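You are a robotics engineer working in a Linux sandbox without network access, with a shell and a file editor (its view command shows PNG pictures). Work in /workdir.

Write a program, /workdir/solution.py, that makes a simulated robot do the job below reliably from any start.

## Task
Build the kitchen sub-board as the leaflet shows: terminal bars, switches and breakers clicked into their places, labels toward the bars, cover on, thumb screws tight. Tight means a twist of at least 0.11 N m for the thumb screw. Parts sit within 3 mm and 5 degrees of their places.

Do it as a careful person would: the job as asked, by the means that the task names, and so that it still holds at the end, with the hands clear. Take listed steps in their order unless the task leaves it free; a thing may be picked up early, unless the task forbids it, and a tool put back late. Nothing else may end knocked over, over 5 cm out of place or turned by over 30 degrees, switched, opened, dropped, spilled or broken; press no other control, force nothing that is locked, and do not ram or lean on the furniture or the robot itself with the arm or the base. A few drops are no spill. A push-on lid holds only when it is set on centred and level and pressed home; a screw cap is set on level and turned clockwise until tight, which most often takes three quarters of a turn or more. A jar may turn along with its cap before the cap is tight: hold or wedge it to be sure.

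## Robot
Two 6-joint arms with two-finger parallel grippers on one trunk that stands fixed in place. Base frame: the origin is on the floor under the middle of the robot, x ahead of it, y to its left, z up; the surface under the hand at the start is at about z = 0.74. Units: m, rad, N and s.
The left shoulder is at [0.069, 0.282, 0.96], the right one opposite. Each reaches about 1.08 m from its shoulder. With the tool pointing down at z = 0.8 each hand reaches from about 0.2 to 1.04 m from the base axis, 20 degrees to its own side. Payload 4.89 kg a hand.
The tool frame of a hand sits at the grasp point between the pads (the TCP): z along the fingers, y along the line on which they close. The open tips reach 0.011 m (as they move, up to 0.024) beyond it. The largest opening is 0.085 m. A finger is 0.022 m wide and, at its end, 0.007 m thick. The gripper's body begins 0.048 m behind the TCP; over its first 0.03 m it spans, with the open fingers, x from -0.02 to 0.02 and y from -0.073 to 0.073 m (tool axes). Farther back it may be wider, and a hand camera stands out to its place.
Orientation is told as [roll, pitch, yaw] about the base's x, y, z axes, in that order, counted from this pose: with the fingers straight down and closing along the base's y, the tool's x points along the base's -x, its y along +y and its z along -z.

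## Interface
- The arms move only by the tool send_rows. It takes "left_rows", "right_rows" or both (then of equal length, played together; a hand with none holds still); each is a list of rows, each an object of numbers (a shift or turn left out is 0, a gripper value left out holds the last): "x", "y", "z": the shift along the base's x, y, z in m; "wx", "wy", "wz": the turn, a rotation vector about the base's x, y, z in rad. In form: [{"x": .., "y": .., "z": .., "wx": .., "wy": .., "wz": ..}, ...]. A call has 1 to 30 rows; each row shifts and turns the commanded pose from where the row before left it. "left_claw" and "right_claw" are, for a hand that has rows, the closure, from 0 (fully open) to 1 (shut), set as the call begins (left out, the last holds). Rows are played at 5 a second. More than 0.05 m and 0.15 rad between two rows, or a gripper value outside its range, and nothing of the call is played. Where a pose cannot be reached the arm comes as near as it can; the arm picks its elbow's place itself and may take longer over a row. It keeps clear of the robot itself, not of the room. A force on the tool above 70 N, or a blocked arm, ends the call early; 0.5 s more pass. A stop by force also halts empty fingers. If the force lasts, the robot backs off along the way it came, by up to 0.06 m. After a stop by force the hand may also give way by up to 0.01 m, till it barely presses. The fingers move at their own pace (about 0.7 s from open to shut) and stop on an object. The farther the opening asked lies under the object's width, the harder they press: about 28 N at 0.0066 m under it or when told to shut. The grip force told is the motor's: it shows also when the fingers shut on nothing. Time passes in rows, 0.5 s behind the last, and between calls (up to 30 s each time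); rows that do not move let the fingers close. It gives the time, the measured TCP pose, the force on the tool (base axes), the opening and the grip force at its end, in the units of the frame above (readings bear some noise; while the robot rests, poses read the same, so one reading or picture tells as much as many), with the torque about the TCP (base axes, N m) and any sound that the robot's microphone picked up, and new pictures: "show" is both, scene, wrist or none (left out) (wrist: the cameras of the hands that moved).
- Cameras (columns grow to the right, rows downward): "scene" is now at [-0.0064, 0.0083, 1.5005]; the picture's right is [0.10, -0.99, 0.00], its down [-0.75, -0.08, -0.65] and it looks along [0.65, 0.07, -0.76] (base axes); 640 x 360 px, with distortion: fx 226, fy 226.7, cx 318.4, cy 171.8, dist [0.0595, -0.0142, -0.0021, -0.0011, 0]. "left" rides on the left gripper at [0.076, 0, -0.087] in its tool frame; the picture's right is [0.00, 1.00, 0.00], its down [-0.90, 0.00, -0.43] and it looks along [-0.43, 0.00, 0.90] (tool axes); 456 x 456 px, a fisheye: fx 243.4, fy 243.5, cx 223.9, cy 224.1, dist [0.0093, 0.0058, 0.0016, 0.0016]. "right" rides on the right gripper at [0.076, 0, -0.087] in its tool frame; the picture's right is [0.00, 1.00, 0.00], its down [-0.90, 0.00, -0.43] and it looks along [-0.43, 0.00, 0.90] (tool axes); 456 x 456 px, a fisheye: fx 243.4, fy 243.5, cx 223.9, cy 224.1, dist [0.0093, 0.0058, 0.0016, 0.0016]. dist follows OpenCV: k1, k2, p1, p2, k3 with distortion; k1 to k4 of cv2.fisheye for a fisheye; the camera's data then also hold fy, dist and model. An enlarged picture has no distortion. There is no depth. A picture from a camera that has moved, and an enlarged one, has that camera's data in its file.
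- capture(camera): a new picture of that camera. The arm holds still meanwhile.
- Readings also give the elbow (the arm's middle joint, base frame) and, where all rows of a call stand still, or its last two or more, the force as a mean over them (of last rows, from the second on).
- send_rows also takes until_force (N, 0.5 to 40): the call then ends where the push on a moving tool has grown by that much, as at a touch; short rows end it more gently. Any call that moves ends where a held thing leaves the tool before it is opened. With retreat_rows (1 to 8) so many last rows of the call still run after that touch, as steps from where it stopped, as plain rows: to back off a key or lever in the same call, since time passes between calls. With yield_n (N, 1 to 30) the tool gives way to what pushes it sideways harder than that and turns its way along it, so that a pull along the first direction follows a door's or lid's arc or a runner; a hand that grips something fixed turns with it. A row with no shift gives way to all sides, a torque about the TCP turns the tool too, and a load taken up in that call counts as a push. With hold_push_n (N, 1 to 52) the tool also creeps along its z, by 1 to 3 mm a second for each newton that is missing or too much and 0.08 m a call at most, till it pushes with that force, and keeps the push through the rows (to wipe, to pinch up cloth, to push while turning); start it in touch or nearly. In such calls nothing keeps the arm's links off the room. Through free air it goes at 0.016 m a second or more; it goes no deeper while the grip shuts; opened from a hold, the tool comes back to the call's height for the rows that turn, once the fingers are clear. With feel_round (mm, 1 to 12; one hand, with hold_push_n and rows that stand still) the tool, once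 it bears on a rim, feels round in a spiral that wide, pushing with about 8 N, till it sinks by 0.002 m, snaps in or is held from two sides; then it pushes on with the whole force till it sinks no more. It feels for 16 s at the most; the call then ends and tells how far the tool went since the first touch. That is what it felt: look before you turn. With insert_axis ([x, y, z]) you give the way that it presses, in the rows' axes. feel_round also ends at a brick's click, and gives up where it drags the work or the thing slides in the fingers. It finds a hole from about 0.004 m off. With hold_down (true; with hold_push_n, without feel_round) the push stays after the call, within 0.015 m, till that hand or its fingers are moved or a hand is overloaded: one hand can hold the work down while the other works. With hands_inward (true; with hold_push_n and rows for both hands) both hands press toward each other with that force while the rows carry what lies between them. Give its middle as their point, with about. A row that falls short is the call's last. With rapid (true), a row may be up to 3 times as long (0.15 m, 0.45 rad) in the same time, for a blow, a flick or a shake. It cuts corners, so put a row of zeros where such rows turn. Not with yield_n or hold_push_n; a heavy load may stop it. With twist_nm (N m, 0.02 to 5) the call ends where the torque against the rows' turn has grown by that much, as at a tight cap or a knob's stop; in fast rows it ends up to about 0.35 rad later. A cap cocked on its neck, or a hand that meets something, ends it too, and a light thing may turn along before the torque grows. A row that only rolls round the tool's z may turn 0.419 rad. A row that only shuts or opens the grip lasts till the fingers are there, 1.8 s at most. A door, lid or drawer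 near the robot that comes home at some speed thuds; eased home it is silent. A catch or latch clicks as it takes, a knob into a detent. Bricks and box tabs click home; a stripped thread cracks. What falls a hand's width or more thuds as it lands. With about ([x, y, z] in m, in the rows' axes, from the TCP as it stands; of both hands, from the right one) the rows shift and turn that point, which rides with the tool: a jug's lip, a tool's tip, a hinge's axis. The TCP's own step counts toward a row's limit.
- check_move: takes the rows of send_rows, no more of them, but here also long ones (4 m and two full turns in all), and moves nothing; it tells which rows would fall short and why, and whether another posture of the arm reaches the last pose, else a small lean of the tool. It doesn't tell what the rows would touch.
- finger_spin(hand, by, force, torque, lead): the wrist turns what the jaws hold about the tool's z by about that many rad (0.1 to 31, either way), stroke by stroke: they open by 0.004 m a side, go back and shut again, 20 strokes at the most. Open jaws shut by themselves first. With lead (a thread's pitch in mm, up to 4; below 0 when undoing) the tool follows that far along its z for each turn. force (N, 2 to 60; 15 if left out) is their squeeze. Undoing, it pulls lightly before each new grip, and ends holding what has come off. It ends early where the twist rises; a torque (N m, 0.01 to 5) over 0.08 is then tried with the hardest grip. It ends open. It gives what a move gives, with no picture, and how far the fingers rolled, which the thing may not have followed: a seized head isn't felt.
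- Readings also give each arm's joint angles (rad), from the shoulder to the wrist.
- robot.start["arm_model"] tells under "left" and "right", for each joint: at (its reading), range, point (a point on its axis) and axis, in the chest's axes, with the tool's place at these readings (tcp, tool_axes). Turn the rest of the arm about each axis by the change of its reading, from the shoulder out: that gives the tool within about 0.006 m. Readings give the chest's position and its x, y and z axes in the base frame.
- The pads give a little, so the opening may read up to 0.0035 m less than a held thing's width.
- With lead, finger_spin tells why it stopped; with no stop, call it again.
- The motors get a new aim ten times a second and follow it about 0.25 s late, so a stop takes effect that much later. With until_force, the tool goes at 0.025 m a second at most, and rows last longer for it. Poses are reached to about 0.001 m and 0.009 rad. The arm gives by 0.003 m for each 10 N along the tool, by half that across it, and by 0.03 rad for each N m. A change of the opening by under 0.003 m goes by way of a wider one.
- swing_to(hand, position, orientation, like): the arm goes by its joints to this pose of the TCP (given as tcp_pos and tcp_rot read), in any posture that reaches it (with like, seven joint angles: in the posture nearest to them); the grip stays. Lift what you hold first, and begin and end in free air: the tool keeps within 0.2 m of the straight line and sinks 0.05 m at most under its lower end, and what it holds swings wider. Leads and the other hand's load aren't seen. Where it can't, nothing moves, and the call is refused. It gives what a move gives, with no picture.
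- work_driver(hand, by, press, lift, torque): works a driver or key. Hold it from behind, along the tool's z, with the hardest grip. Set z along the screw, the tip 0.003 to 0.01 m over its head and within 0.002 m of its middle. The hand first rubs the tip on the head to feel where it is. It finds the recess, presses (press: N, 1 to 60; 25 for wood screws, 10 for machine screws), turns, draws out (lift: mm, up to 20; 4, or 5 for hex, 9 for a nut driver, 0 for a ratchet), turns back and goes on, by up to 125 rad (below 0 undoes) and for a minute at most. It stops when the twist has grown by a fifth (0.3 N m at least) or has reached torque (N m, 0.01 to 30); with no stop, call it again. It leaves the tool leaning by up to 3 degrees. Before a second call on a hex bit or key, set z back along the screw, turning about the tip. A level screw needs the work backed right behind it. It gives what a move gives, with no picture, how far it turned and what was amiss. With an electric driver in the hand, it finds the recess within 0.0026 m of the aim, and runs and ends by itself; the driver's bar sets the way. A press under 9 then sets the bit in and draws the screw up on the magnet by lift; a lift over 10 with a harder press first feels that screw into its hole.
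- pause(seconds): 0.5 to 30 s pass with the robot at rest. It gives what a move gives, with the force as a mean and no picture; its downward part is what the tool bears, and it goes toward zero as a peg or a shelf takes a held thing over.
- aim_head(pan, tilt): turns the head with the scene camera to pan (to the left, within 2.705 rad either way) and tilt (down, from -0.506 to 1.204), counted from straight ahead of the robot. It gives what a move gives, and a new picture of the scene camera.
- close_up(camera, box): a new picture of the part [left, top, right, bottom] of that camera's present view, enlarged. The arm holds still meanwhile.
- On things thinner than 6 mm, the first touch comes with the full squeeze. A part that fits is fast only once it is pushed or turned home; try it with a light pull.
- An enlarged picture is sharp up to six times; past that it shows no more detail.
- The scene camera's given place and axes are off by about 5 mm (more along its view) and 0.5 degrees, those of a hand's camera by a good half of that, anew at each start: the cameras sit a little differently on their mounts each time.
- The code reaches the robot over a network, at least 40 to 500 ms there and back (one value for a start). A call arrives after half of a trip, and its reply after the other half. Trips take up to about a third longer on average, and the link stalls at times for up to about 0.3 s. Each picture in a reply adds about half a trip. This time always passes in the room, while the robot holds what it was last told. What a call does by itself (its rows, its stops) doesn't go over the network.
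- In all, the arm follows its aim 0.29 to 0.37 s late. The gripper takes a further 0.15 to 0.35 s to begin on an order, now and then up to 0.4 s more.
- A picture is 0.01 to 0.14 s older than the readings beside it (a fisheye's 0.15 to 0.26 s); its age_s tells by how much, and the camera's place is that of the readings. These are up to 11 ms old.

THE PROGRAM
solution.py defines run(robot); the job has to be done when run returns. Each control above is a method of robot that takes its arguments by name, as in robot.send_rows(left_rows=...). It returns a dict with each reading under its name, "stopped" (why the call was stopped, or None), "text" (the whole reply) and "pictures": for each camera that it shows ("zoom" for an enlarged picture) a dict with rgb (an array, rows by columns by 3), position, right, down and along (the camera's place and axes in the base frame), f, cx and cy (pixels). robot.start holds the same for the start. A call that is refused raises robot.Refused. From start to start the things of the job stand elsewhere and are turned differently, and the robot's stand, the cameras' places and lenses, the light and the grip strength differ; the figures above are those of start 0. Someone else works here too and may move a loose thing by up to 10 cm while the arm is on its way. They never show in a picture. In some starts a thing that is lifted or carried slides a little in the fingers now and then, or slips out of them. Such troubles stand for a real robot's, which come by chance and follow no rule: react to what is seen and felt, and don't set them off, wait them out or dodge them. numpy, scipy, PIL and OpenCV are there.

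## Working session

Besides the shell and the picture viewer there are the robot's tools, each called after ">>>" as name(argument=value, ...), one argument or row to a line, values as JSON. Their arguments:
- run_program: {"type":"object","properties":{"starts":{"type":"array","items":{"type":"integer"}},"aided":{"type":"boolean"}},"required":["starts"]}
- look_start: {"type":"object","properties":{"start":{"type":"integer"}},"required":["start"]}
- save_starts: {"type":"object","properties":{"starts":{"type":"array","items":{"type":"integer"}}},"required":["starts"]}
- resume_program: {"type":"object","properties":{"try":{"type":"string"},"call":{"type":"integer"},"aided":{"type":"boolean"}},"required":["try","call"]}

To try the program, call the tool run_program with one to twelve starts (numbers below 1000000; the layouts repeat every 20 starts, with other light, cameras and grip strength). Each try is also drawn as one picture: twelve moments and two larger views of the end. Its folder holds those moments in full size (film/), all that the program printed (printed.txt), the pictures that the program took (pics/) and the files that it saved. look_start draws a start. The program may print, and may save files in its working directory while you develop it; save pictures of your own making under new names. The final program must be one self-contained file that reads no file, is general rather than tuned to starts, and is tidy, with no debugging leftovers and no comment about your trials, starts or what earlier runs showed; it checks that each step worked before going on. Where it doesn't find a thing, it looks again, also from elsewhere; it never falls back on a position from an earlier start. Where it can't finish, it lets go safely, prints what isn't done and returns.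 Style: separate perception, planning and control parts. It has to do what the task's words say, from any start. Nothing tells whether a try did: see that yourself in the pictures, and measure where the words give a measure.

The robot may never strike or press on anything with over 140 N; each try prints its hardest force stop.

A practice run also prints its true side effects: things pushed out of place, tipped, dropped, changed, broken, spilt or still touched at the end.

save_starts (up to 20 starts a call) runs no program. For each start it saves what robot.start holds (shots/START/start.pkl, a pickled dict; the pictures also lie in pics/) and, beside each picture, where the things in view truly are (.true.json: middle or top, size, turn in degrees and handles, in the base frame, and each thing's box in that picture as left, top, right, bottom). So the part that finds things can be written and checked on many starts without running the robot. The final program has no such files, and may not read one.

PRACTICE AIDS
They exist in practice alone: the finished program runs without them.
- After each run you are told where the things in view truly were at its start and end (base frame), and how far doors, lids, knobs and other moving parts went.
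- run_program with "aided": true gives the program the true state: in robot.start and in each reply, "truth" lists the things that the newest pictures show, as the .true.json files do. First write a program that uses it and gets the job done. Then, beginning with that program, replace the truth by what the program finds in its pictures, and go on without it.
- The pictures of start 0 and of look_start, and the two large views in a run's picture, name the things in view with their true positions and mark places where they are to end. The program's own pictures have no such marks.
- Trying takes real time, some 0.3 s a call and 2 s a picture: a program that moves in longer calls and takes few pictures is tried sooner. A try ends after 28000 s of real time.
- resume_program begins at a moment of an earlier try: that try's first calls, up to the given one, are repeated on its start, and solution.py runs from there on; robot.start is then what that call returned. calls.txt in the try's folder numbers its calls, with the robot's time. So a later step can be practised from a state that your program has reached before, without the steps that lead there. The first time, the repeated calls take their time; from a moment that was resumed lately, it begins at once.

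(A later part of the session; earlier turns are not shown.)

View /workdir/view/m0.png

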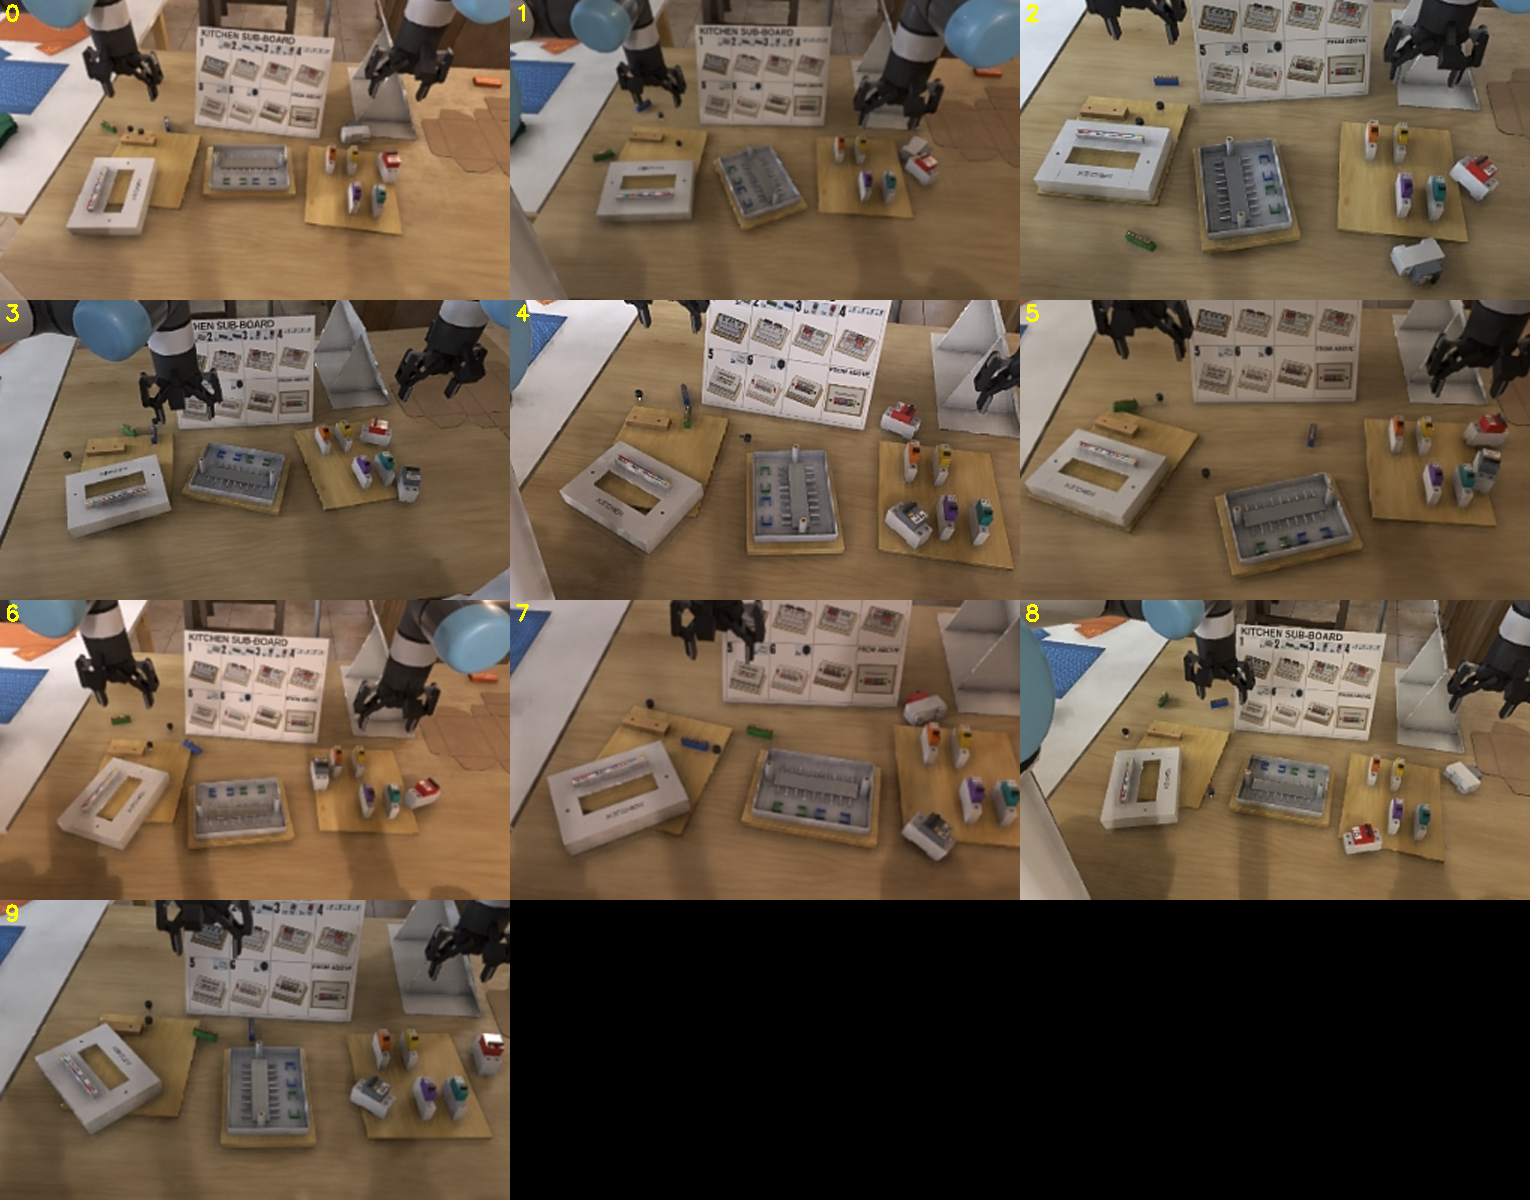

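View /workdir/view/m1.png

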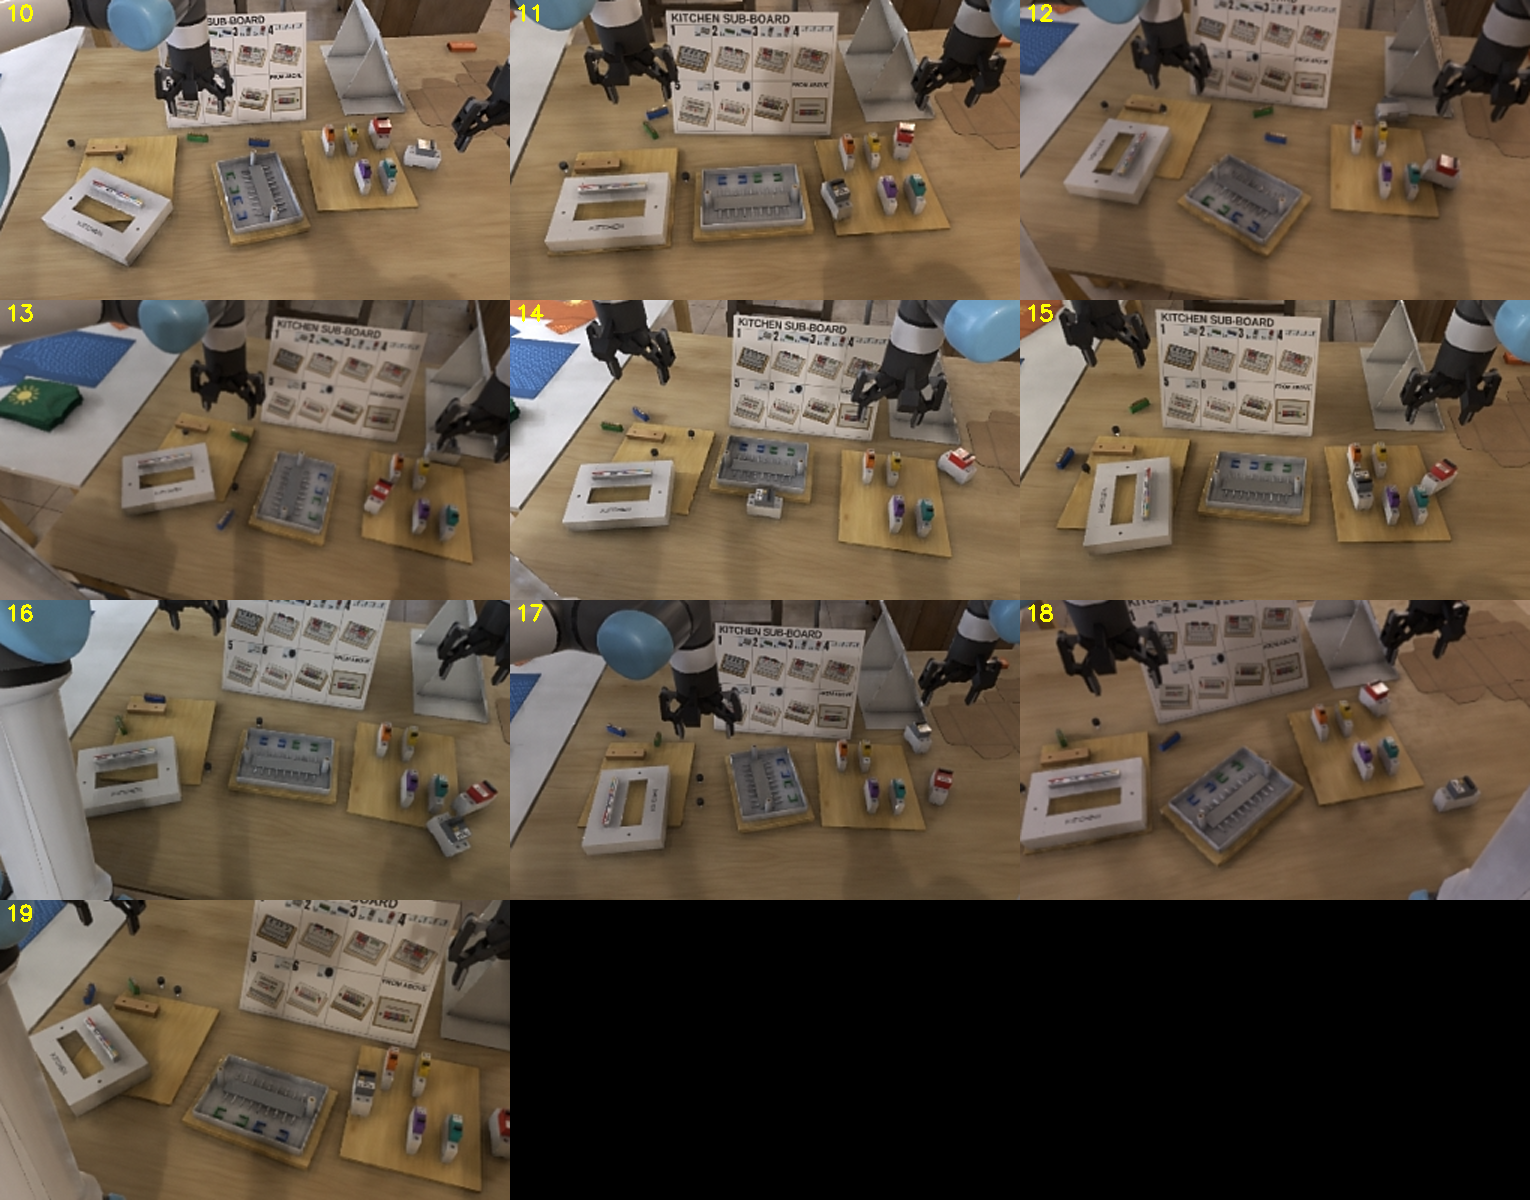

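```bash
cd /workdir; cat > tools/tab.py <<'E'
import json,pickle,sys
for s in range(20):
    th={}
    for c in ['scene','left','right']:
        for t in json.load(open(f'shots/{s}/pics/000_{c}.true.json'))['things']:
            th[(t['name'],tuple(t.get('centre',t.get('top',[]))))]=t
    d=pickle.load(open(f'shots/{s}/start.pkl','rb'))
    print('==',s,d['left_tcp_pos'],d['right_tcp_pos'],d['head pan, tilt'])
    for t in th.values():
        if 'breaker' in t['name'] and 'purple' not in t['name']: continue
        if 'size' not in t: print('  ',t); continue
        print('  %-12s'%t['name'].replace('sub-board ','')[:12],*t['centre'],'|',t['yaw'],t['tilt'],*t['foot_top_z'],{k:v for k,v in t.items() if k not in('name','centre','size','yaw','tilt','foot_top_z','box')} or '')
E
python3 tools/tab.py > tab.txt; sed -n '/== 5/,$p' tab.txt
```

```text
== 5 [0.6141, 0.2338, 1.0648] [0.5774, -0.2848, 1.0355] [0.042, 0.895]
  back box     0.497 -0.001 0.775 | 107.0 0 0.74 0.811 
  cover        0.588 0.403 0.776 | -109.0 0 0.749 0.804 
  red main swi 0.752 -0.46 0.784 | 9.0 9 0.74 0.827 
  grey trip sw 0.633 -0.423 0.787 | -107.0 0 0.749 0.825 
  purple hob b 0.594 -0.307 0.787 | -92.0 0 0.749 0.825 
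  blue termina 0.752 -0.057 0.752 | 172.0 0 0.74 0.765 
  green termin 0.827 0.416 0.758 | -55.0 13 0.74 0.777 
  thumb screw  0.613 0.181 0.754 | 143.0 0 0.74 0.768 
  thumb screw  0.859 0.335 0.754 | 56.0 0 0.74 0.768 
  parts board  0.664 -0.309 0.744 | -92.0 0 0.74 0.749 
  parts board  0.642 0.385 0.753 | -109.0 0 0.74 0.767 
== 6 [0.5961, 0.3042, 1.0514] [0.5814, -0.2308, 1.0323] [0.063, 0.846]
  back box     0.554 0.074 0.775 | -80.0 0 0.74 0.811 
  cover        0.557 0.389 0.776 | -16.0 0 0.749 0.804 
  red main swi 0.624 -0.405 0.784 | 28.0 9 0.74 0.827 
  grey trip sw 0.684 -0.14 0.787 | -86.0 0 0.749 0.825 
  purple hob b 0.597 -0.256 0.787 | -88.0 0 0.749 0.825 
  blue termina 0.786 0.235 0.76 | 67.0 17 0.74 0.781 
  green termin 0.901 0.493 0.752 | -71.0 0 0.74 0.765 
  thumb screw  0.771 0.361 0.763 | 69.0 0 0.749 0.777 
  thumb screw  0.873 0.324 0.754 | -133.0 0 0.74 0.768 
  parts board  0.666 -0.254 0.744 | -88.0 0 0.74 0.749 
  parts board  0.661 0.365 0.753 | -90.0 0 0.74 0.767 
== 7 [0.6116, 0.1484, 1.0308] [0.5621, -0.4494, 0.9869] [0.113, 0.906]
  back box     0.549 -0.035 0.775 | 85.0 0 0.74 0.811 
  cover        0.496 0.351 0.776 | -58.0 0 0.749 0.804 
  red main swi 0.833 -0.275 0.758 | 28.0 90 0.74 0.775 
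  grey trip sw 0.463 -0.248 0.784 | 144.0 9 0.74 0.827 
  purple hob b 0.555 -0.335 0.787 | -90.0 0 0.749 0.825 
  blue termina 0.656 0.234 0.761 | -101.0 0 0.749 0.774 
  green termin 0.716 0.096 0.752 | 79.0 0 0.74 0.765 
  thumb screw  0.635 0.18 0.763 | 93.0 0 0.749 0.777 
  thumb screw  0.769 0.364 0.754 | 47.0 0 0.74 0.768 
  parts board  0.625 -0.335 0.744 | -90.0 0 0.74 0.749 
  parts board  0.599 0.311 0.753 | -101.0 0 0.74 0.767 
   {'name': 'brown spares box left lid wing', 'centre': [0.739, -0.709, 0.741], 'handles': [[0.717, -0.695, 0.741]], 'moves': 'turns', 'axis': [0.0, 1.0, 0.0], 'pivot': [0.763, -0.712, 0.741], 'now': 0.0, 'shut_open': [90.0, 0.0], 'box': [62, 255, 109, 282]}
  leaflet      0.923 -0.006 0.873 | -86.0 0 0.74 1.005 
== 8 [0.6019, 0.2475, 1.0162] [0.6221, -0.2783, 1.0541] [0.216, 0.881]
  back box     0.585 0.093 0.775 | -90.0 0 0.74 0.811 
  cover        0.505 0.453 0.776 | 18.0 0 0.749 0.804 
  red main swi 0.451 -0.116 0.784 | 17.0 9 0.74 0.827 
  grey trip sw 0.73 -0.392 0.758 | 123.0 90 0.74 0.775 
  purple hob b 0.539 -0.193 0.787 | -93.0 0 0.749 0.825 
  blue termina 0.901 0.374 0.752 | 121.0 0 0.74 0.765 
  green termin 0.876 0.562 0.752 | -179.0 0 0.74 0.765 
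  thumb screw  0.525 0.282 0.754 | -14.0 0 0.74 0.768 
  thumb screw  0.693 0.604 0.754 | -44.0 0 0.74 0.768 
  parts board  0.609 -0.196 0.744 | -93.0 0 0.74 0.749 
  parts board  0.625 0.425 0.753 | -90.0 0 0.74 0.767 
  leaflet      0.91 0.093 0.873 | -84.0 0 0.74 1.005 
   {'name': 'brown spares box tuck flap', 'centre': [0.86, -0.468, 0.741], 'handles': [[0.86, -0.448, 0.741]], 'moves': 'turns', 'axis': [1.0, 0.0, 0.0], 'pivot': [0.86, -0.496, 0.741], 'now': -0.0, 'shut_open': [90.0, 0.0], 'box': [116, 240, 156, 309]}
== 9 [0.6112, 0.1301, 1.0894] [0.7126, -0.3257, 0.9917] [0.086, 0.871]
  back box     0.588 0.023 0.775 | -174.0 0 0.74 0.811 
  cover        0.596 0.391 0.776 | 45.0 0 0.749 0.804 
  red main swi 0.733 -0.469 0.778 | -91.0 0 0.74 0.816 
  grey trip sw 0.577 -0.2 0.787 | 145.0 0 0.749 0.825 
  purple hob b 0.587 -0.306 0.787 | -85.0 0 0.749 0.825 
  blue termina 0.788 0.072 0.752 | 6.0 0 0.74 0.765 
  green termin 0.756 0.182 0.758 | 81.0 11 0.74 0.776 
  thumb screw  0.778 0.324 0.763 | -177.0 0 0.749 0.777 
  thumb screw  0.845 0.342 0.754 | 2.0 0 0.74 0.768 
  parts board  0.656 -0.3 0.744 | -85.0 0 0.74 0.749 
   {'name': 'brown spares box tuck flap', 'centre': [0.91, -0.568, 0.741], 'handles': [[0.91, -0.548, 0.741]], 'moves': 'turns', 'axis': [1.0, 0.0, 0.0], 'pivot': [0.91, -0.596, 0.741], 'now': -0.0, 'shut_open': [90.0, 0.0], 'box': [75, 232, 113, 297]}
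  parts board  0.664 0.329 0.753 | -90.0 0 0.74 0.767 
   {'name': 'brown spares box left lid wing', 'centre': [0.789, -0.659, 0.741], 'handles': [[0.767, -0.645, 0.741]], 'moves': 'turns', 'axis': [0.0, 1.0, 0.0], 'pivot': [0.813, -0.662, 0.741], 'now': 0.0, 'shut_open': [90.0, 0.0], 'box': [26, 202, 71, 231]}
== 10 [0.6441, 0.0597, 1.0136] [0.4784, -0.4545, 1.0342] [-0.073, 0.841]
  back box     0.628 -0.065 0.775 | 10.0 0 0.74 0.811 
  cover        0.583 0.288 0.776 | -121.0 4 0.74 0.811 
  red main swi 0.809 -0.426 0.787 | 88.0 0 0.749 0.825 
  grey trip sw 0.717 -0.518 0.778 | -19.0 0 0.74 0.816 
  purple hob b 0.647 -0.335 0.787 | -91.0 0 0.749 0.825 
  blue termina 0.826 -0.086 0.752 | 80.0 0 0.74 0.765 
  green termin 0.858 0.091 0.752 | -102.0 0 0.74 0.765 
  thumb screw  0.772 0.294 0.763 | -154.0 0 0.749 0.777 
  thumb screw  0.846 0.438 0.754 | 31.0 0 0.74 0.768 
  parts board  0.725 0.275 0.753 | -90.0 0 0.74 0.767 
  parts board  0.717 -0.336 0.744 | -91.0 0 0.74 0.749 
  leaflet      1.015 -0.028 0.873 | -89.0 0 0.74 1.005 
== 11 [0.6219, 0.1648, 1.0294] [0.5888, -0.4027, 1.0042] [-0.079, 0.859]
  back box     0.58 -0.03 0.775 | -90.0 0 0.74 0.811 
  cover        0.567 0.275 0.776 | -90.0 0 0.749 0.804 
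  red main swi 0.722 -0.421 0.787 | -109.0 0 0.749 0.825 
  grey trip sw 0.553 -0.22 0.787 | 104.0 0 0.749 0.825 
  purple hob b 0.555 -0.335 0.787 | -90.0 0 0.749 0.825 
  blue termina 0.917 0.214 0.752 | -63.0 0 0.74 0.765 
  green termin 0.846 0.226 0.752 | -148.0 0 0.74 0.765 
  thumb screw  0.718 0.419 0.754 | -127.0 0 0.74 0.768 
  thumb screw  0.662 0.124 0.754 | 1.0 0 0.74 0.768 
  parts board  0.625 -0.335 0.744 | -90.0 0 0.74 0.749 
  parts board  0.625 0.275 0.753 | -90.0 0 0.74 0.767 
  leaflet      0.91 -0.055 0.873 | -95.0 0 0.74 1.005 
   {'name': 'brown spares box left lid wing', 'centre': [0.739, -0.709, 0.741], 'handles': [[0.717, -0.695, 0.741]], 'moves': 'turns', 'axis': [0.0, 1.0, 0.0], 'pivot': [0.763, -0.712, 0.741], 'now': 0.0, 'shut_open': [90.0, 0.0], 'box': [46, 238, 94, 264]}
== 12 [0.6071, 0.3147, 1.0115] [0.5967, -0.2439, 1.0309] [0.178, 0.874]
  back box     0.533 0.172 0.775 | 66.0 0 0.74 0.811 
  cover        0.598 0.505 0.776 | 179.0 0 0.749 0.804 
  red main swi 0.687 -0.293 0.784 | -8.0 9 0.74 0.827 
  grey trip sw 0.929 -0.175 0.76 | -180.0 86 0.739 0.781 
  purple hob b 0.639 -0.152 0.787 | -86.0 0 0.749 0.825 
  blue termina 0.761 0.136 0.752 | 84.0 0 0.74 0.765 
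  green termin 0.866 0.191 0.752 | -57.0 0 0.74 0.765 
  thumb screw  0.805 0.472 0.763 | -2.0 0 0.749 0.777 
  thumb screw  0.798 0.649 0.754 | -34.0 0 0.74 0.768 
  parts board  0.709 -0.147 0.744 | -86.0 0 0.74 0.749 
  parts board  0.725 0.475 0.753 | -90.0 0 0.74 0.767 
  leaflet      1.012 0.22 0.873 | -89.0 0 0.74 1.005 
== 13 [0.5118, 0.229, 1.0352] [0.5132, -0.2258, 1.0438] [0.29, 0.899]
  back box     0.553 0.068 0.775 | 179.0 0 0.74 0.811 
  cover        0.496 0.415 0.775 | -62.0 3 0.74 0.811 
  red main swi 0.589 -0.137 0.787 | 71.0 0 0.749 0.825 
  grey trip sw 0.801 -0.299 0.778 | 0.0 0 0.74 0.816 
  purple hob b 0.555 -0.235 0.787 | -90.0 0 0.749 0.825 
  blue termina 0.425 0.226 0.752 | -13.0 0 0.74 0.765 
  green termin 0.715 0.28 0.761 | 77.0 0 0.749 0.774 
  thumb screw  0.674 0.441 0.763 | -64.0 0 0.749 0.777 
  thumb screw  0.524 0.233 0.754 | 176.0 0 0.74 0.768 
  parts board  0.625 -0.235 0.744 | -90.0 0 0.74 0.749 
  parts board  0.625 0.375 0.753 | -90.0 0 0.74 0.767 
== 14 [0.5513, 0.3521, 1.0766] [0.5473, -0.1205, 1.047] [0.175, 0.881]
  back box     0.647 0.126 0.775 | -88.0 0 0.74 0.811 
  cover        0.487 0.453 0.775 | -77.0 3 0.74 0.81 
  red main swi 0.728 -0.373 0.778 | -46.0 0 0.74 0.816 
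  grey trip sw 0.514 0.102 0.778 | 2.0 0 0.74 0.816 
  purple hob b 0.539 -0.206 0.787 | -90.0 0 0.749 0.825 
  blue termina 0.8 0.537 0.752 | -122.0 0 0.74 0.765 
  green termin 0.728 0.596 0.752 | -92.0 0 0.74 0.765 
  thumb screw  0.725 0.352 0.763 | 34.0 0 0.749 0.777 
  thumb screw  0.634 0.427 0.763 | 162.0 0 0.749 0.777 
  parts board  0.609 -0.206 0.744 | -90.0 0 0.74 0.749 
  parts board  0.615 0.416 0.753 | -89.0 0 0.74 0.767 
  leaflet      0.904 0.052 0.873 | -89.0 0 0.74 1.005 
== 15 [0.662, 0.3264, 1.0581] [0.5473, -0.2775, 1.034] [0.035, 0.86]
  back box     0.609 0.053 0.775 | -94.0 0 0.74 0.811 
  cover        0.537 0.34 0.776 | -169.0 0 0.749 0.804 
  red main swi 0.634 -0.385 0.784 | 38.0 9 0.74 0.827 
  grey trip sw 0.588 -0.19 0.787 | -81.0 0 0.749 0.825 
  purple hob b 0.547 -0.254 0.787 | -87.0 0 0.749 0.825 
  blue termina 0.686 0.557 0.752 | -9.0 0 0.74 0.765 
  green termin 0.906 0.422 0.752 | -41.0 0 0.74 0.765 
  thumb screw  0.638 0.481 0.763 | 83.0 0 0.749 0.777 
  thumb screw  0.788 0.454 0.754 | -27.0 0 0.74 0.768 
  parts board  0.617 -0.251 0.744 | -87.0 0 0.74 0.749 
  parts board  0.625 0.375 0.753 | -90.0 0 0.74 0.767 
  leaflet      0.908 0.122 0.873 | -93.0 0 0.74 1.005 
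== 16 [0.7142, 0.3046, 1.0116] [0.6413, -0.2618, 1.0247] [0.218, 0.949]
  back box     0.577 0.061 0.775 | -88.0 0 0.74 0.811 
  cover        0.452 0.427 0.775 | -67.0 3 0.74 0.809 
  red main swi 0.547 -0.374 0.784 | 38.0 9 0.74 0.827 
  grey trip sw 0.442 -0.311 0.784 | 123.0 9 0.74 0.827 
  purple hob b 0.547 -0.229 0.787 | -92.0 0 0.749 0.825 
  blue termina 0.73 0.47 0.761 | 92.0 0 0.749 0.774 
  green termin 0.61 0.521 0.761 | -139.0 0 0.749 0.774 
  thumb screw  0.705 0.156 0.754 | -24.0 0 0.74 0.768 
  thumb screw  0.523 0.251 0.754 | -160.0 0 0.74 0.768 
  parts board  0.617 -0.232 0.744 | -92.0 0 0.74 0.749 
  parts board  0.605 0.402 0.753 | -82.0 0 0.74 0.767 
  leaflet      0.921 0.085 0.873 | -91.0 0 0.74 1.005 
   {'name': 'brown spares box tuck flap', 'centre': [0.86, -0.518, 0.741], 'handles': [[0.86, -0.498, 0.741]], 'moves': 'turns', 'axis': [1.0, 0.0, 0.0], 'pivot': [0.86, -0.546, 0.741], 'now': -0.0, 'shut_open': [90.0, 0.0], 'box': [78, 235, 113, 292]}
== 17 [0.5485, 0.1154, 1.0238] [0.6785, -0.4013, 1.0016] [0.002, 0.845]
  back box     0.646 -0.004 0.775 | -168.0 0 0.74 0.811 
  cover        0.562 0.332 0.776 | 6.0 0 0.749 0.804 
  red main swi 0.633 -0.451 0.778 | 70.0 0 0.74 0.816 
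  grey trip sw 0.821 -0.447 0.778 | 102.0 0 0.74 0.816 
  purple hob b 0.595 -0.269 0.787 | -92.0 0 0.749 0.825 
  blue termina 0.872 0.457 0.752 | 63.0 0 0.74 0.765 
  green termin 0.823 0.318 0.761 | 7.0 17 0.74 0.782 
  thumb screw  0.667 0.176 0.754 | -36.0 0 0.74 0.768 
  thumb screw  0.585 0.165 0.754 | 28.0 0 0.74 0.768 
  parts board  0.665 -0.272 0.744 | -92.0 0 0.74 0.749 
  parts board  0.668 0.333 0.753 | -89.0 0 0.74 0.767 
   {'name': 'brown spares box left lid wing', 'centre': [0.789, -0.659, 0.741], 'handles': [[0.767, -0.645, 0.741]], 'moves': 'turns', 'axis': [0.0, 1.0, 0.0], 'pivot': [0.813, -0.662, 0.741], 'now': 0.0, 'shut_open': [90.0, 0.0], 'box': [57, 217, 109, 247]}
   {'name': 'brown spares box tuck flap', 'centre': [0.91, -0.568, 0.741], 'handles': [[0.91, -0.548, 0.741]], 'moves': 'turns', 'axis': [1.0, 0.0, 0.0], 'pivot': [0.91, -0.596, 0.741], 'now': -0.0, 'shut_open': [90.0, 0.0], 'box': [113, 247, 158, 322]}
== 18 [0.5496, 0.1099, 1.0706] [0.5818, -0.4097, 1.0235] [-0.192, 0.911]
  back box     0.515 -0.031 0.775 | -56.0 0 0.74 0.811 
  cover        0.567 0.275 0.776 | -90.0 0 0.749 0.804 
  red main swi 0.74 -0.439 0.787 | 106.0 0 0.749 0.825 
  grey trip sw 0.415 -0.508 0.778 | 3.0 0 0.74 0.816 
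  purple hob b 0.547 -0.34 0.787 | -89.0 0 0.749 0.825 
  blue termina 0.728 0.098 0.752 | 131.0 0 0.74 0.765 
  green termin 0.781 0.354 0.76 | -159.0 16 0.74 0.781 
  thumb screw  0.821 0.274 0.754 | 70.0 0 0.74 0.768 
  thumb screw  0.641 0.425 0.754 | 116.0 0 0.74 0.768 
  parts board  0.617 -0.339 0.744 | -89.0 0 0.74 0.749 
  parts board  0.625 0.275 0.753 | -90.0 0 0.74 0.767 
   {'name': 'brown spares box left lid wing', 'centre': [0.739, -0.709, 0.741], 'handles': [[0.717, -0.695, 0.741]], 'moves': 'turns', 'axis': [0.0, 1.0, 0.0], 'pivot': [0.763, -0.712, 0.741], 'now': 0.0, 'shut_open': [90.0, 0.0], 'box': [55, 238, 102, 264]}
   {'name': 'brown spares box tuck flap', 'centre': [0.86, -0.618, 0.741], 'handles': [[0.86, -0.598, 0.741]], 'moves': 'turns', 'axis': [1.0, 0.0, 0.0], 'pivot': [0.86, -0.646, 0.741], 'now': -0.0, 'shut_open': [90.0, 0.0], 'box': [106, 265, 147, 330]}
== 19 [0.6379, 0.4953, 1.0309] [0.5765, -0.145, 1.0859] [0.291, 0.876]
  back box     0.52 0.169 0.775 | 84.0 0 0.74 0.811 
  cover        0.532 0.56 0.774 | -126.0 3 0.74 0.808 
  red main swi 0.589 -0.286 0.778 | 93.0 0 0.74 0.816 
  grey trip sw 0.599 -0.018 0.787 | 94.0 0 0.749 0.825 
  purple hob b 0.54 -0.124 0.787 | -89.0 0 0.749 0.825 
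  blue termina 0.731 0.675 0.752 | -163.0 0 0.74 0.765 
  green termin 0.784 0.579 0.759 | -137.0 17 0.739 0.779 
  thumb screw  0.819 0.522 0.754 | -34.0 0 0.74 0.768 
  thumb screw  0.8 0.469 0.754 | 167.0 0 0.74 0.768 
  parts board  0.625 0.475 0.753 | -90.0 0 0.74 0.767 
  parts board  0.61 -0.124 0.744 | -89.0 0 0.74 0.749 
```

```bash
cd /workdir; cat > solution.py <<'E'
import numpy as np, pickle
def run(robot):
    out=[]
    def cu(cam,box):
        r=robot.close_up(camera=cam,box=box)
        p=r['pictures']['zoom']
        print(cam,box,{k:(v if k!='rgb' else v.shape) for k,v in p.items()}, r['text'][:300])
        out.append(p)
    cu('scene',[265,60,385,150])
    cu('scene',[265,65,325,105])
    cu('scene',[320,65,380,105])
    cu('scene',[265,100,325,140])
    cu('scene',[320,100,380,140])
    cu('scene',[265,140,365,200])
    cu('scene',[180,120,290,220])
    cu('scene',[355,125,465,215])
    cu('right',[150,90,310,250])
    cu('left',[150,60,380,290])
    pickle.dump(out,open('zooms.pkl','wb'))
E
```

```text
(no output)
```

>>> run_program(
  starts=[11],
  aided=true,
)

```text
start 11: the program ran to its end; ended at 2 s after 10 calls; force stops 0; side effects: none; picture: runs/002_start11/film.png
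truly, at the start (base frame, m): sub-board back box middle [0.58, -0.03, 0.775], turned -90.0 degrees; sub-board cover middle [0.567, 0.275, 0.776], turned -90.0 degrees; red main switch middle [0.722, -0.421, 0.787], turned -109.0 degrees; grey trip switch middle [0.553, -0.22, 0.787], turned 104.0 degrees; purple hob breaker middle [0.555, -0.335, 0.787], turned -90.0 degrees; orange oven breaker middle [0.695, -0.273, 0.787], turned -90.0 degrees; teal socket breaker middle [0.555, -0.397, 0.787], turned -90.0 degrees; yellow light breaker middle [0.695, -0.335, 0.787], turned -90.0 degrees; blue terminal bar middle [0.917, 0.214, 0.752], turned -63.0 degrees; green terminal bar middle [0.846, 0.226, 0.752], turned -148.0 degrees; thumb screw middle [0.718, 0.419, 0.754], turned -127.0 degrees; thumb screw middle [0.662, 0.124, 0.754], turned 1.0 degrees; sub-board parts board middle [0.625, -0.335, 0.744], turned -90.0 degrees; sub-board parts board middle [0.625, 0.275, 0.753], turned -90.0 degrees; sub-board leaflet middle [0.91, -0.055, 0.873], turned -95.0 degrees; brown spares box left lid wing middle [0.739, -0.709, 0.741], turned to 0.0 degrees (shut 90.0, open 0.0)
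truly, at the end (base frame, m): sub-board back box middle [0.58, -0.03, 0.775], turned -90.0 degrees; sub-board cover middle [0.567, 0.275, 0.776], turned -90.0 degrees; red main switch middle [0.722, -0.421, 0.787], turned -109.0 degrees; grey trip switch middle [0.553, -0.22, 0.787], turned 104.0 degrees; purple hob breaker middle [0.555, -0.335, 0.787], turned -90.0 degrees; orange oven breaker middle [0.695, -0.273, 0.787], turned -90.0 degrees; teal socket breaker middle [0.555, -0.397, 0.787], turned -90.0 degrees; yellow light breaker middle [0.695, -0.335, 0.787], turned -90.0 degrees; blue terminal bar middle [0.917, 0.214, 0.752], turned -63.0 degrees; green terminal bar middle [0.846, 0.226, 0.752], turned -148.0 degrees; thumb screw middle [0.718, 0.419, 0.754], turned -127.0 degrees; thumb screw middle [0.662, 0.124, 0.754], turned 1.0 degrees; sub-board parts board middle [0.625, -0.335, 0.744], turned -90.0 degrees; sub-board parts board middle [0.625, 0.275, 0.753], turned -90.0 degrees; sub-board leaflet middle [0.91, -0.055, 0.873], turned -95.0 degrees; brown spares box left lid wing middle [0.739, -0.709, 0.741], turned to 0.0 degrees (shut 90.0, open 0.0)
truly, parts that move: brown spares box left lid wing turns from 90 (shut) to 0 (open) degrees: 0 at the start, 0 to 0 on the way, 0 at the end
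 ]), 'along': array([ 0.652 , -0.051 , -0.7565]), 'f': 2484.2, 'cx': 33.0, 'cy': 960.6, 'age_s': 0.048, 'rgb': (358, 640, 3)} 9.12 times; it has an f, cx and cy of its own
scene [265, 100, 325, 140] {'position': array([-0.0061, -0.0062,  1.5006]), 'right': array([-0.078, -0.997,  0.   ]), 'down': array([-0.7542,  0.059 , -0.654 ]), 'along': array([ 0.652 , -0.051 , -0.7565]), 'f': 2463.5, 'cx': 530.5, 'cy': 643.5, 'age_s': 0.044, 'rgb': (358, 640, 3)} 9.05 times; it has an f, cx and cy of its own
scene [320, 100, 380, 140] {'position': array([-0.0061, -0.0062,  1.5006]), 'right': array([-0.078, -0.997,  0.   ]), 'down': array([-0.7542,  0.059 , -0.654 ]), 'along': array([ 0.652 , -0.051 , -0.7565]), 'f': 2463.5, 'cx': 35.0, 'cy': 643.5, 'age_s': 0.04, 'rgb': (358, 640, 3)} 9.05 times; it has an f, cx and cy of its own
scene [265, 140, 365, 200] {'position': array([-0.0061, -0.0062,  1.5006]), 'right': array([-0.078, -0.997,  0.   ]), 'down': array([-0.7542,  0.059 , -0.654 ]), 'along': array([ 0.652 , -0.051 , -0.7565]), 'f': 1633.3, 'cx': 340.0, 'cy': 189.5, 'age_s': 0.027, 'rgb': (358, 640, 3)} 6.00 times; it has an f, cx and cy of its own
scene [180, 120, 290, 220] {'position': array([-0.0061, -0.0062,  1.5006]), 'right': array([-0.078, -0.997,  0.   ]), 'down': array([-0.7542,  0.059 , -0.654 ]), 'along': array([ 0.652 , -0.051 , -0.7565]), 'f': 982.2, 'cx': 616.7, 'cy': 185.3, 'age_s': 0.037, 'rgb': (358, 640, 3)} 3.61 times; it has an f, cx and cy of its own
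scene [355, 125, 465, 215] {'position': array([-0.0061, -0.0062,  1.5006]), 'right': array([-0.078, -0.997,  0.   ]), 'down': array([-0.7542,  0.059 , -0.654 ]), 'along': array([ 0.652 , -0.051 , -0.7565]), 'f': 1090.9, 'cx': -42.8, 'cy': 186.1, 'age_s': 0.033, 'rgb': (358, 640, 3)} 4.01 times; it has an f, cx and cy of its own
right [150, 90, 310, 250] {'position': array([ 0.5121, -0.4025,  1.0901]), 'right': array([-1.2e-03,  1.0e+00,  7.0e-04]), 'down': array([9.025e-01, 7.000e-04, 4.305e-01]), 'along': array([ 0.4305,  0.001 , -0.9025]), 'f': 599.1, 'cx': 208.9, 'cy': 386.5, 'age_s': 0.24, 'rgb': (456, 456, 3)} 2.46 times; it has an f, cx and cy of its own
left [150, 60, 380, 290] {'position': array([0.5459, 0.1653, 1.1161]), 'right': array([-1.e-03,  1.e+00,  2.e-04]), 'down': array([9.026e-01, 9.000e-04, 4.304e-01]), 'along': array([ 4.304e-01,  6.000e-04, -9.026e-01]), 'f': 358.5, 'cx': 132.6, 'cy': 339.8, 'age_s': 0.243, 'rgb': (456, 456, 3)} 1.47 times; it has an f, cx and cy of its own
```

```bash
cd /workdir; ls -R runs/002_start11; cat runs/002_start11/calls.txt; cat > tools/mz.py <<'E'
import pickle,cv2,numpy as np,sys
def mont(ims,n):
    h=max(i.shape[0] for i in ims); w=max(i.shape[1] for i in ims)
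    o=[]
    for i in ims:
        c=np.zeros((h,w,3),np.uint8); c[:i.shape[0],:i.shape[1]]=i; o.append(c)
    while len(o)%n: o.append(o[0]*0)
    return np.vstack([np.hstack(o[i:i+n]) for i in range(0,len(o),n)])
if __name__=='__main__':
    out=sys.argv[1]; n=int(sys.argv[2]); sc=float(sys.argv[3])
    ims=[]
    for f in sys.argv[4:]:
        im=cv2.imread(f)
        if sc!=1: im=cv2.resize(im,None,fx=sc,fy=sc,interpolation=cv2.INTER_CUBIC if sc>1 else cv2.INTER_AREA)
        cv2.putText(im,f.split('/')[-1][:-4],(3,12),0,0.45,(0,255,255),1)
        ims.append(im)
    cv2.imwrite(out,mont(ims,n))
E
python3 tools/mz.py view/a.png 2 1 runs/002_start11/pics/00[1-8]*zoom*.png
```

```text
runs/002_start11:
calls.txt
film
film.png
pics
printed.txt
solution.py
zooms.pkl

runs/002_start11/film:
00_0s.png
01_0s.png
02_0s.png
03_0s.png
04_0s.png
05_0s.png
06_2s.png
07_2s.png
08_2s.png
09_2s.png
10_2s.png
11_2s.png

runs/002_start11/pics:
000_left.json
000_left.png
000_right.json
000_right.png
000_scene.json
000_scene.png
001_zoom.json
001_zoom.png
002_zoom.json
002_zoom.png
003_zoom.json
003_zoom.png
004_zoom.json
004_zoom.png
005_zoom.json
005_zoom.png
006_zoom.json
006_zoom.png
007_zoom.json
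007_zoom.png
008_zoom.json
008_zoom.png
009_zoom.json
009_zoom.png
010_zoom.json
010_zoom.png
1 0.1 s close_up
2 0.4 s close_up
3 0.6 s close_up
4 0.8 s close_up
5 1.0 s close_up
6 1.3 s close_up
7 1.5 s close_up
8 1.7 s close_up
9 1.9 s close_up
10 2.1 s close_up
```

View /workdir/view/a.png

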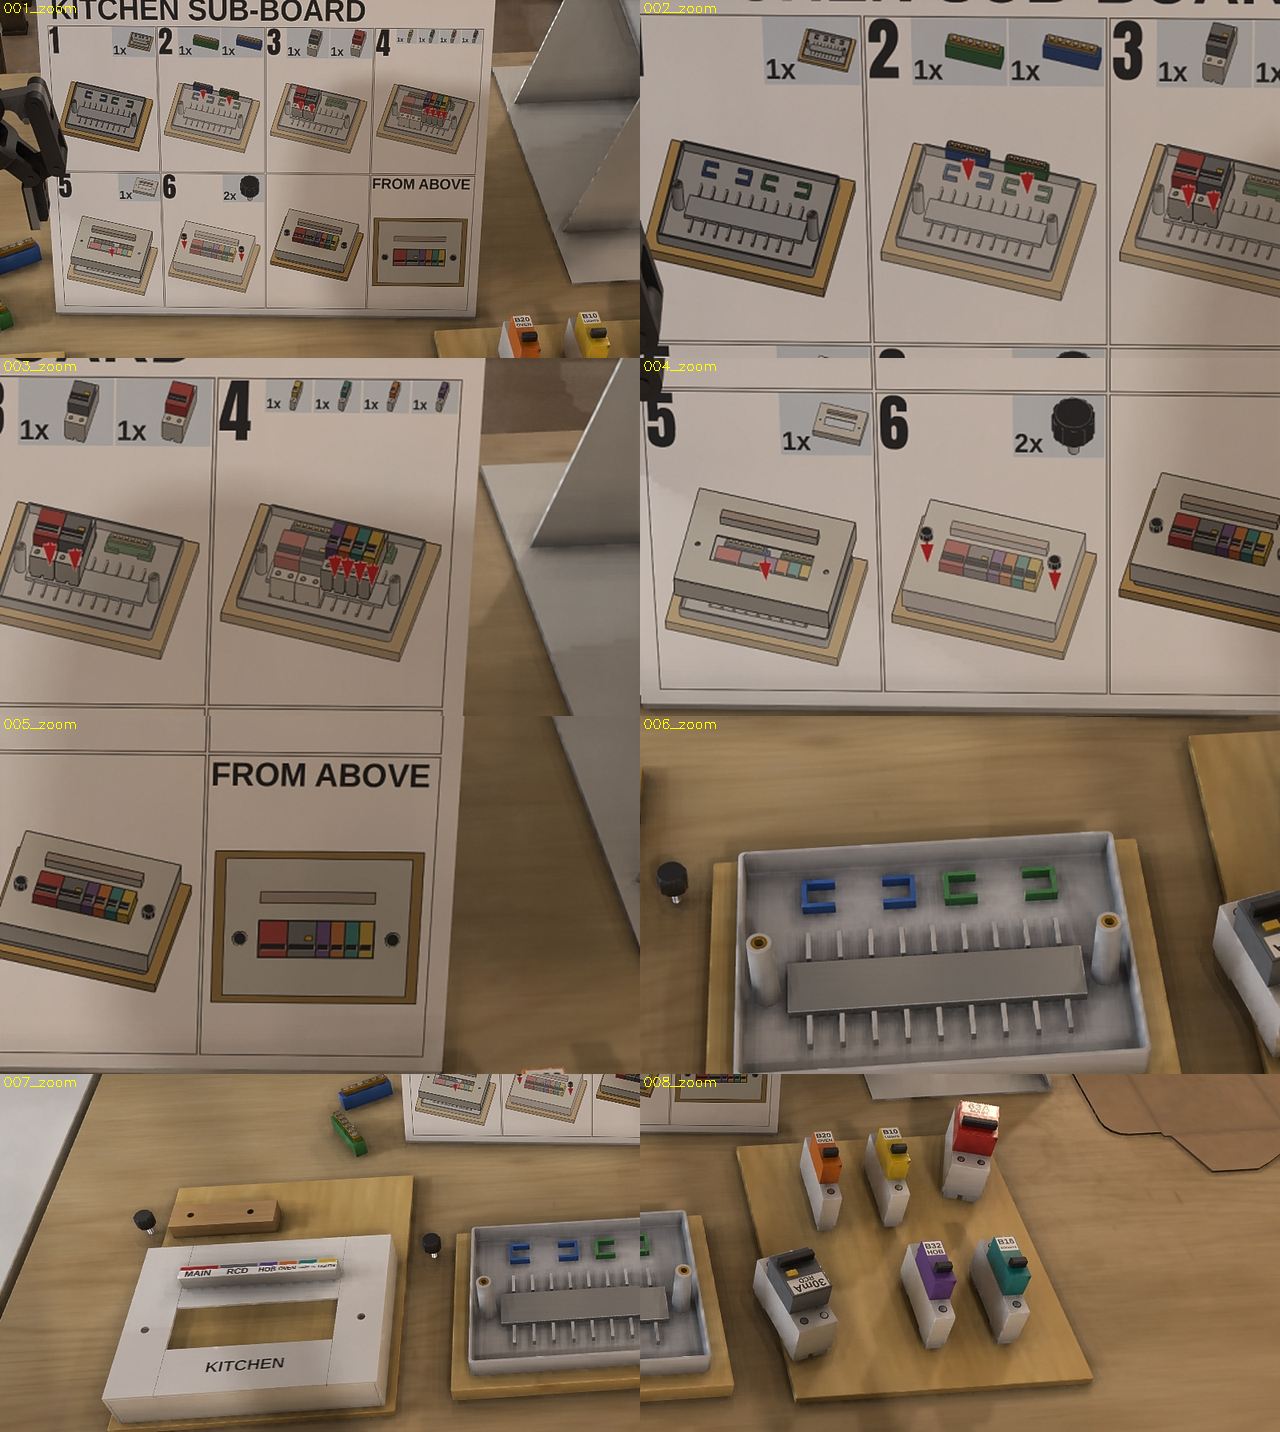

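```bash
cd /workdir; cat > tools/base.py <<'E'
import numpy as np, pickle, cv2
from scipy.spatial.transform import Rotation as Rot
R0=np.diag([-1.,1.,-1.])
def Rz(a): return Rot.from_euler('z',a).as_matrix()
def Ry(a): return Rot.from_euler('y',a).as_matrix()
def Rx(a): return Rot.from_euler('x',a).as_matrix()
def project(p,P):
    d=np.atleast_2d(P)-p['position']
    x,y,z=d@p['right'],d@p['down'],d@p['along']
    m=p.get('model')
    if m=='fisheye':
        r=np.hypot(x,y); t=np.arctan2(r,z); k=p['dist']
        s=t*(1+k[0]*t**2+k[1]*t**4+k[2]*t**6+k[3]*t**8)/np.maximum(r,1e-9)
        return np.c_[p['cx']+p['f']*x*s,p['cy']+p['fy']*y*s]
    x,y=x/z,y/z
    if m=='radial':
        k=p['dist']; r2=x*x+y*y; s=1+k[0]*r2+k[1]*r2**2+k[4]*r2**3
        x,y=x*s+2*k[2]*x*y+k[3]*(r2+2*x*x),y*s+k[2]*(r2+2*y*y)+2*k[3]*x*y
    return np.c_[p['cx']+p['f']*x,p['cy']+p.get('fy',p['f'])*y]
class X:
    def __init__(s,robot):
        s.r=robot; s.last=robot.start; s.log=[]; s.cam={}
        for h in('left','right'):
            p=robot.start['pictures'].get(h)
            if p is None: p=robot.capture(camera=h)['pictures'][h]
            P,R=s.pose(h)
            s.cam[h]=dict(p,position=R.T@(p['position']-P),right=R.T@p['right'],down=R.T@p['down'],along=R.T@p['along'])
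    def pose(s,h):
        return np.array(s.last[h+'_tcp_pos']),Rot.from_euler('xyz',s.last[h+'_tcp_rot']).as_matrix()@R0
    def rows(s,h,p,R,step=0.045,ang=0.14,n=None):
        P,Q=s.pose(h); d=np.array(p)-P; w=Rot.from_matrix(R@Q.T).as_rotvec()
        n=n or int(max(1,np.ceil(np.linalg.norm(d)/step),np.ceil(np.linalg.norm(w)/ang)))
        return [dict(x=d[0]/n,y=d[1]/n,z=d[2]/n,wx=w[0]/n,wy=w[1]/n,wz=w[2]/n) for _ in range(n)]
    def send(s,h,rows,claw=None,**kw):
        a={h+'_rows':[{k:float(v) for k,v in r.items()} for r in rows]}
        if claw is not None: a[h+'_claw']=float(claw)
        s.last=s.r.send_rows(**a,**kw); return s.last
    def go(s,h,p,R,claw=None,fine=False,step=0.045,**kw):
        rows=s.rows(h,p,R,step)
        for i in range(0,len(rows),30): s.send(h,rows[i:i+30],claw,**kw)
        s.err(h,p,R)
        if fine:
            s.send(h,s.rows(h,p,R)+[{}]); s.err(h,p,R)
        return s.last
    def err(s,h,p,R):
        P,Q=s.pose(h)
        print('  %s t=%.1f err'%(h,s.last['t']),np.round((P-p)*1000,1),np.round(Rot.from_matrix(Q@R.T).as_rotvec()*1000,1),s.last['stopped'],s.last[h+'_force'],s.last[h+'_opening'])
    def zoom(s,h,pts,tag='',pad=1.0):
        P,R=s.pose(h); c=s.cam[h]
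        c=dict(c,position=P+R@c['position'],right=R@c['right'],down=R@c['down'],along=R@c['along'])
        uv=project(c,np.array(pts)); lo,hi=uv.min(0),uv.max(0); m=(lo+hi)/2; r=max((hi-lo).max()/2*pad,30)
        box=[int(max(0,m[0]-r)),int(max(0,m[1]-r)),int(min(456,m[0]+r)),int(min(456,m[1]+r))]
        o=s.r.close_up(camera=h,box=box)
        s.log.append(dict(tag=tag,hand=h,pic=o['pictures']['zoom'],read={k:v for k,v in s.last.items() if k!='pictures'},own={k:v for k,v in o.items() if k!='pictures'},box=box))
        return o
    def cap(s,h,tag=''):
        o=s.r.capture(camera=h)
        s.log.append(dict(tag=tag,hand=h,pic=o['pictures'][h],read={k:v for k,v in s.last.items() if k!='pictures'},own={k:v for k,v in o.items() if k!='pictures'}))
        return o
    def wait(s,t=0.5): s.last=s.r.pause(seconds=t); return s.last
    def save(s): pickle.dump(s.log,open('log.pkl','wb'))
def ball(c,r):
    return np.array(c)+r*np.vstack([np.eye(3),-np.eye(3)])
E
cp tools/base.py solution.py; cat >> solution.py <<'E'
def run(robot):
    x=X(robot)
    def view(h,c,yaw,dist,tilt,rad,tag,lean=0):
        R=Rz(yaw)@Ry(lean)@R0
        d=Rz(yaw)@np.array([np.sin(tilt),0,-np.cos(tilt)])
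        cam=np.array(c)-dist*d
        x.go(h,cam-R@np.array([0.076,0,-0.087]),R)
        x.wait(0.6); x.err(h,cam-R@np.array([0.076,0,-0.087]),R)
        x.zoom(h,ball(c,rad),tag)
    box=np.array([0.58,-0.03,0.77])
    x.go('right',[0.5,-0.5,1.05],R0)
    for yaw,tilt in[(0,0),(0,0.55),(-1.57,0.55),(-2.8,0.55),(-1.57,0.0),(0,0.3),(1.57,0.55)]:
        view('left',box,yaw,0.27,tilt,0.14,'box')
        for dx in(-1,1):
            for dy in(-1,1):
                if tilt==0 and yaw==0 or tilt==0.55: x.zoom('left',ball(box+[dx*0.045,dy*0.06,-0.005],0.07),'boxq')
    o=x.cap('left','boxfull'); print(o.keys(),o['text'],x.last['text'])
    cov=np.array([0.567,0.275,0.79])
    for yaw,tilt in[(1.57,0.6),(0,0),(0,0.6),(-1.57,0.6),(-2.8,0.6)]:
        view('left',cov,yaw,0.27,tilt,0.135,'cover')
    for yaw,tilt in[(-1.57,0.6),(0,0),(0,0.6),(1.57,0.6)]:
        view('left',[0.718,0.419,0.754],yaw,0.23,tilt,0.025,'screw')
    for yaw,tilt in[(0,0),(0,0.6),(-1.0,0.6)]:
        view('left',[0.846,0.226,0.752],yaw,0.25,tilt,0.04,'bar')
    x.go('left',[0.5,0.5,1.05],R0)
    for yaw,tilt in[(0,0),(0,0.6),(1.57,0.7),(2.8,0.7),(1.57,0.0),(0,0.3),(-1.57,0.7)]:
        view('right',[0.553,-0.22,0.787],yaw,0.25,tilt,0.06,'grey')
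        x.zoom('right',ball([0.555,-0.335,0.787],0.06),'purple')
        x.zoom('right',ball([0.722,-0.421,0.787],0.06),'red')
    x.save()
E
```

```text
(no output)
```

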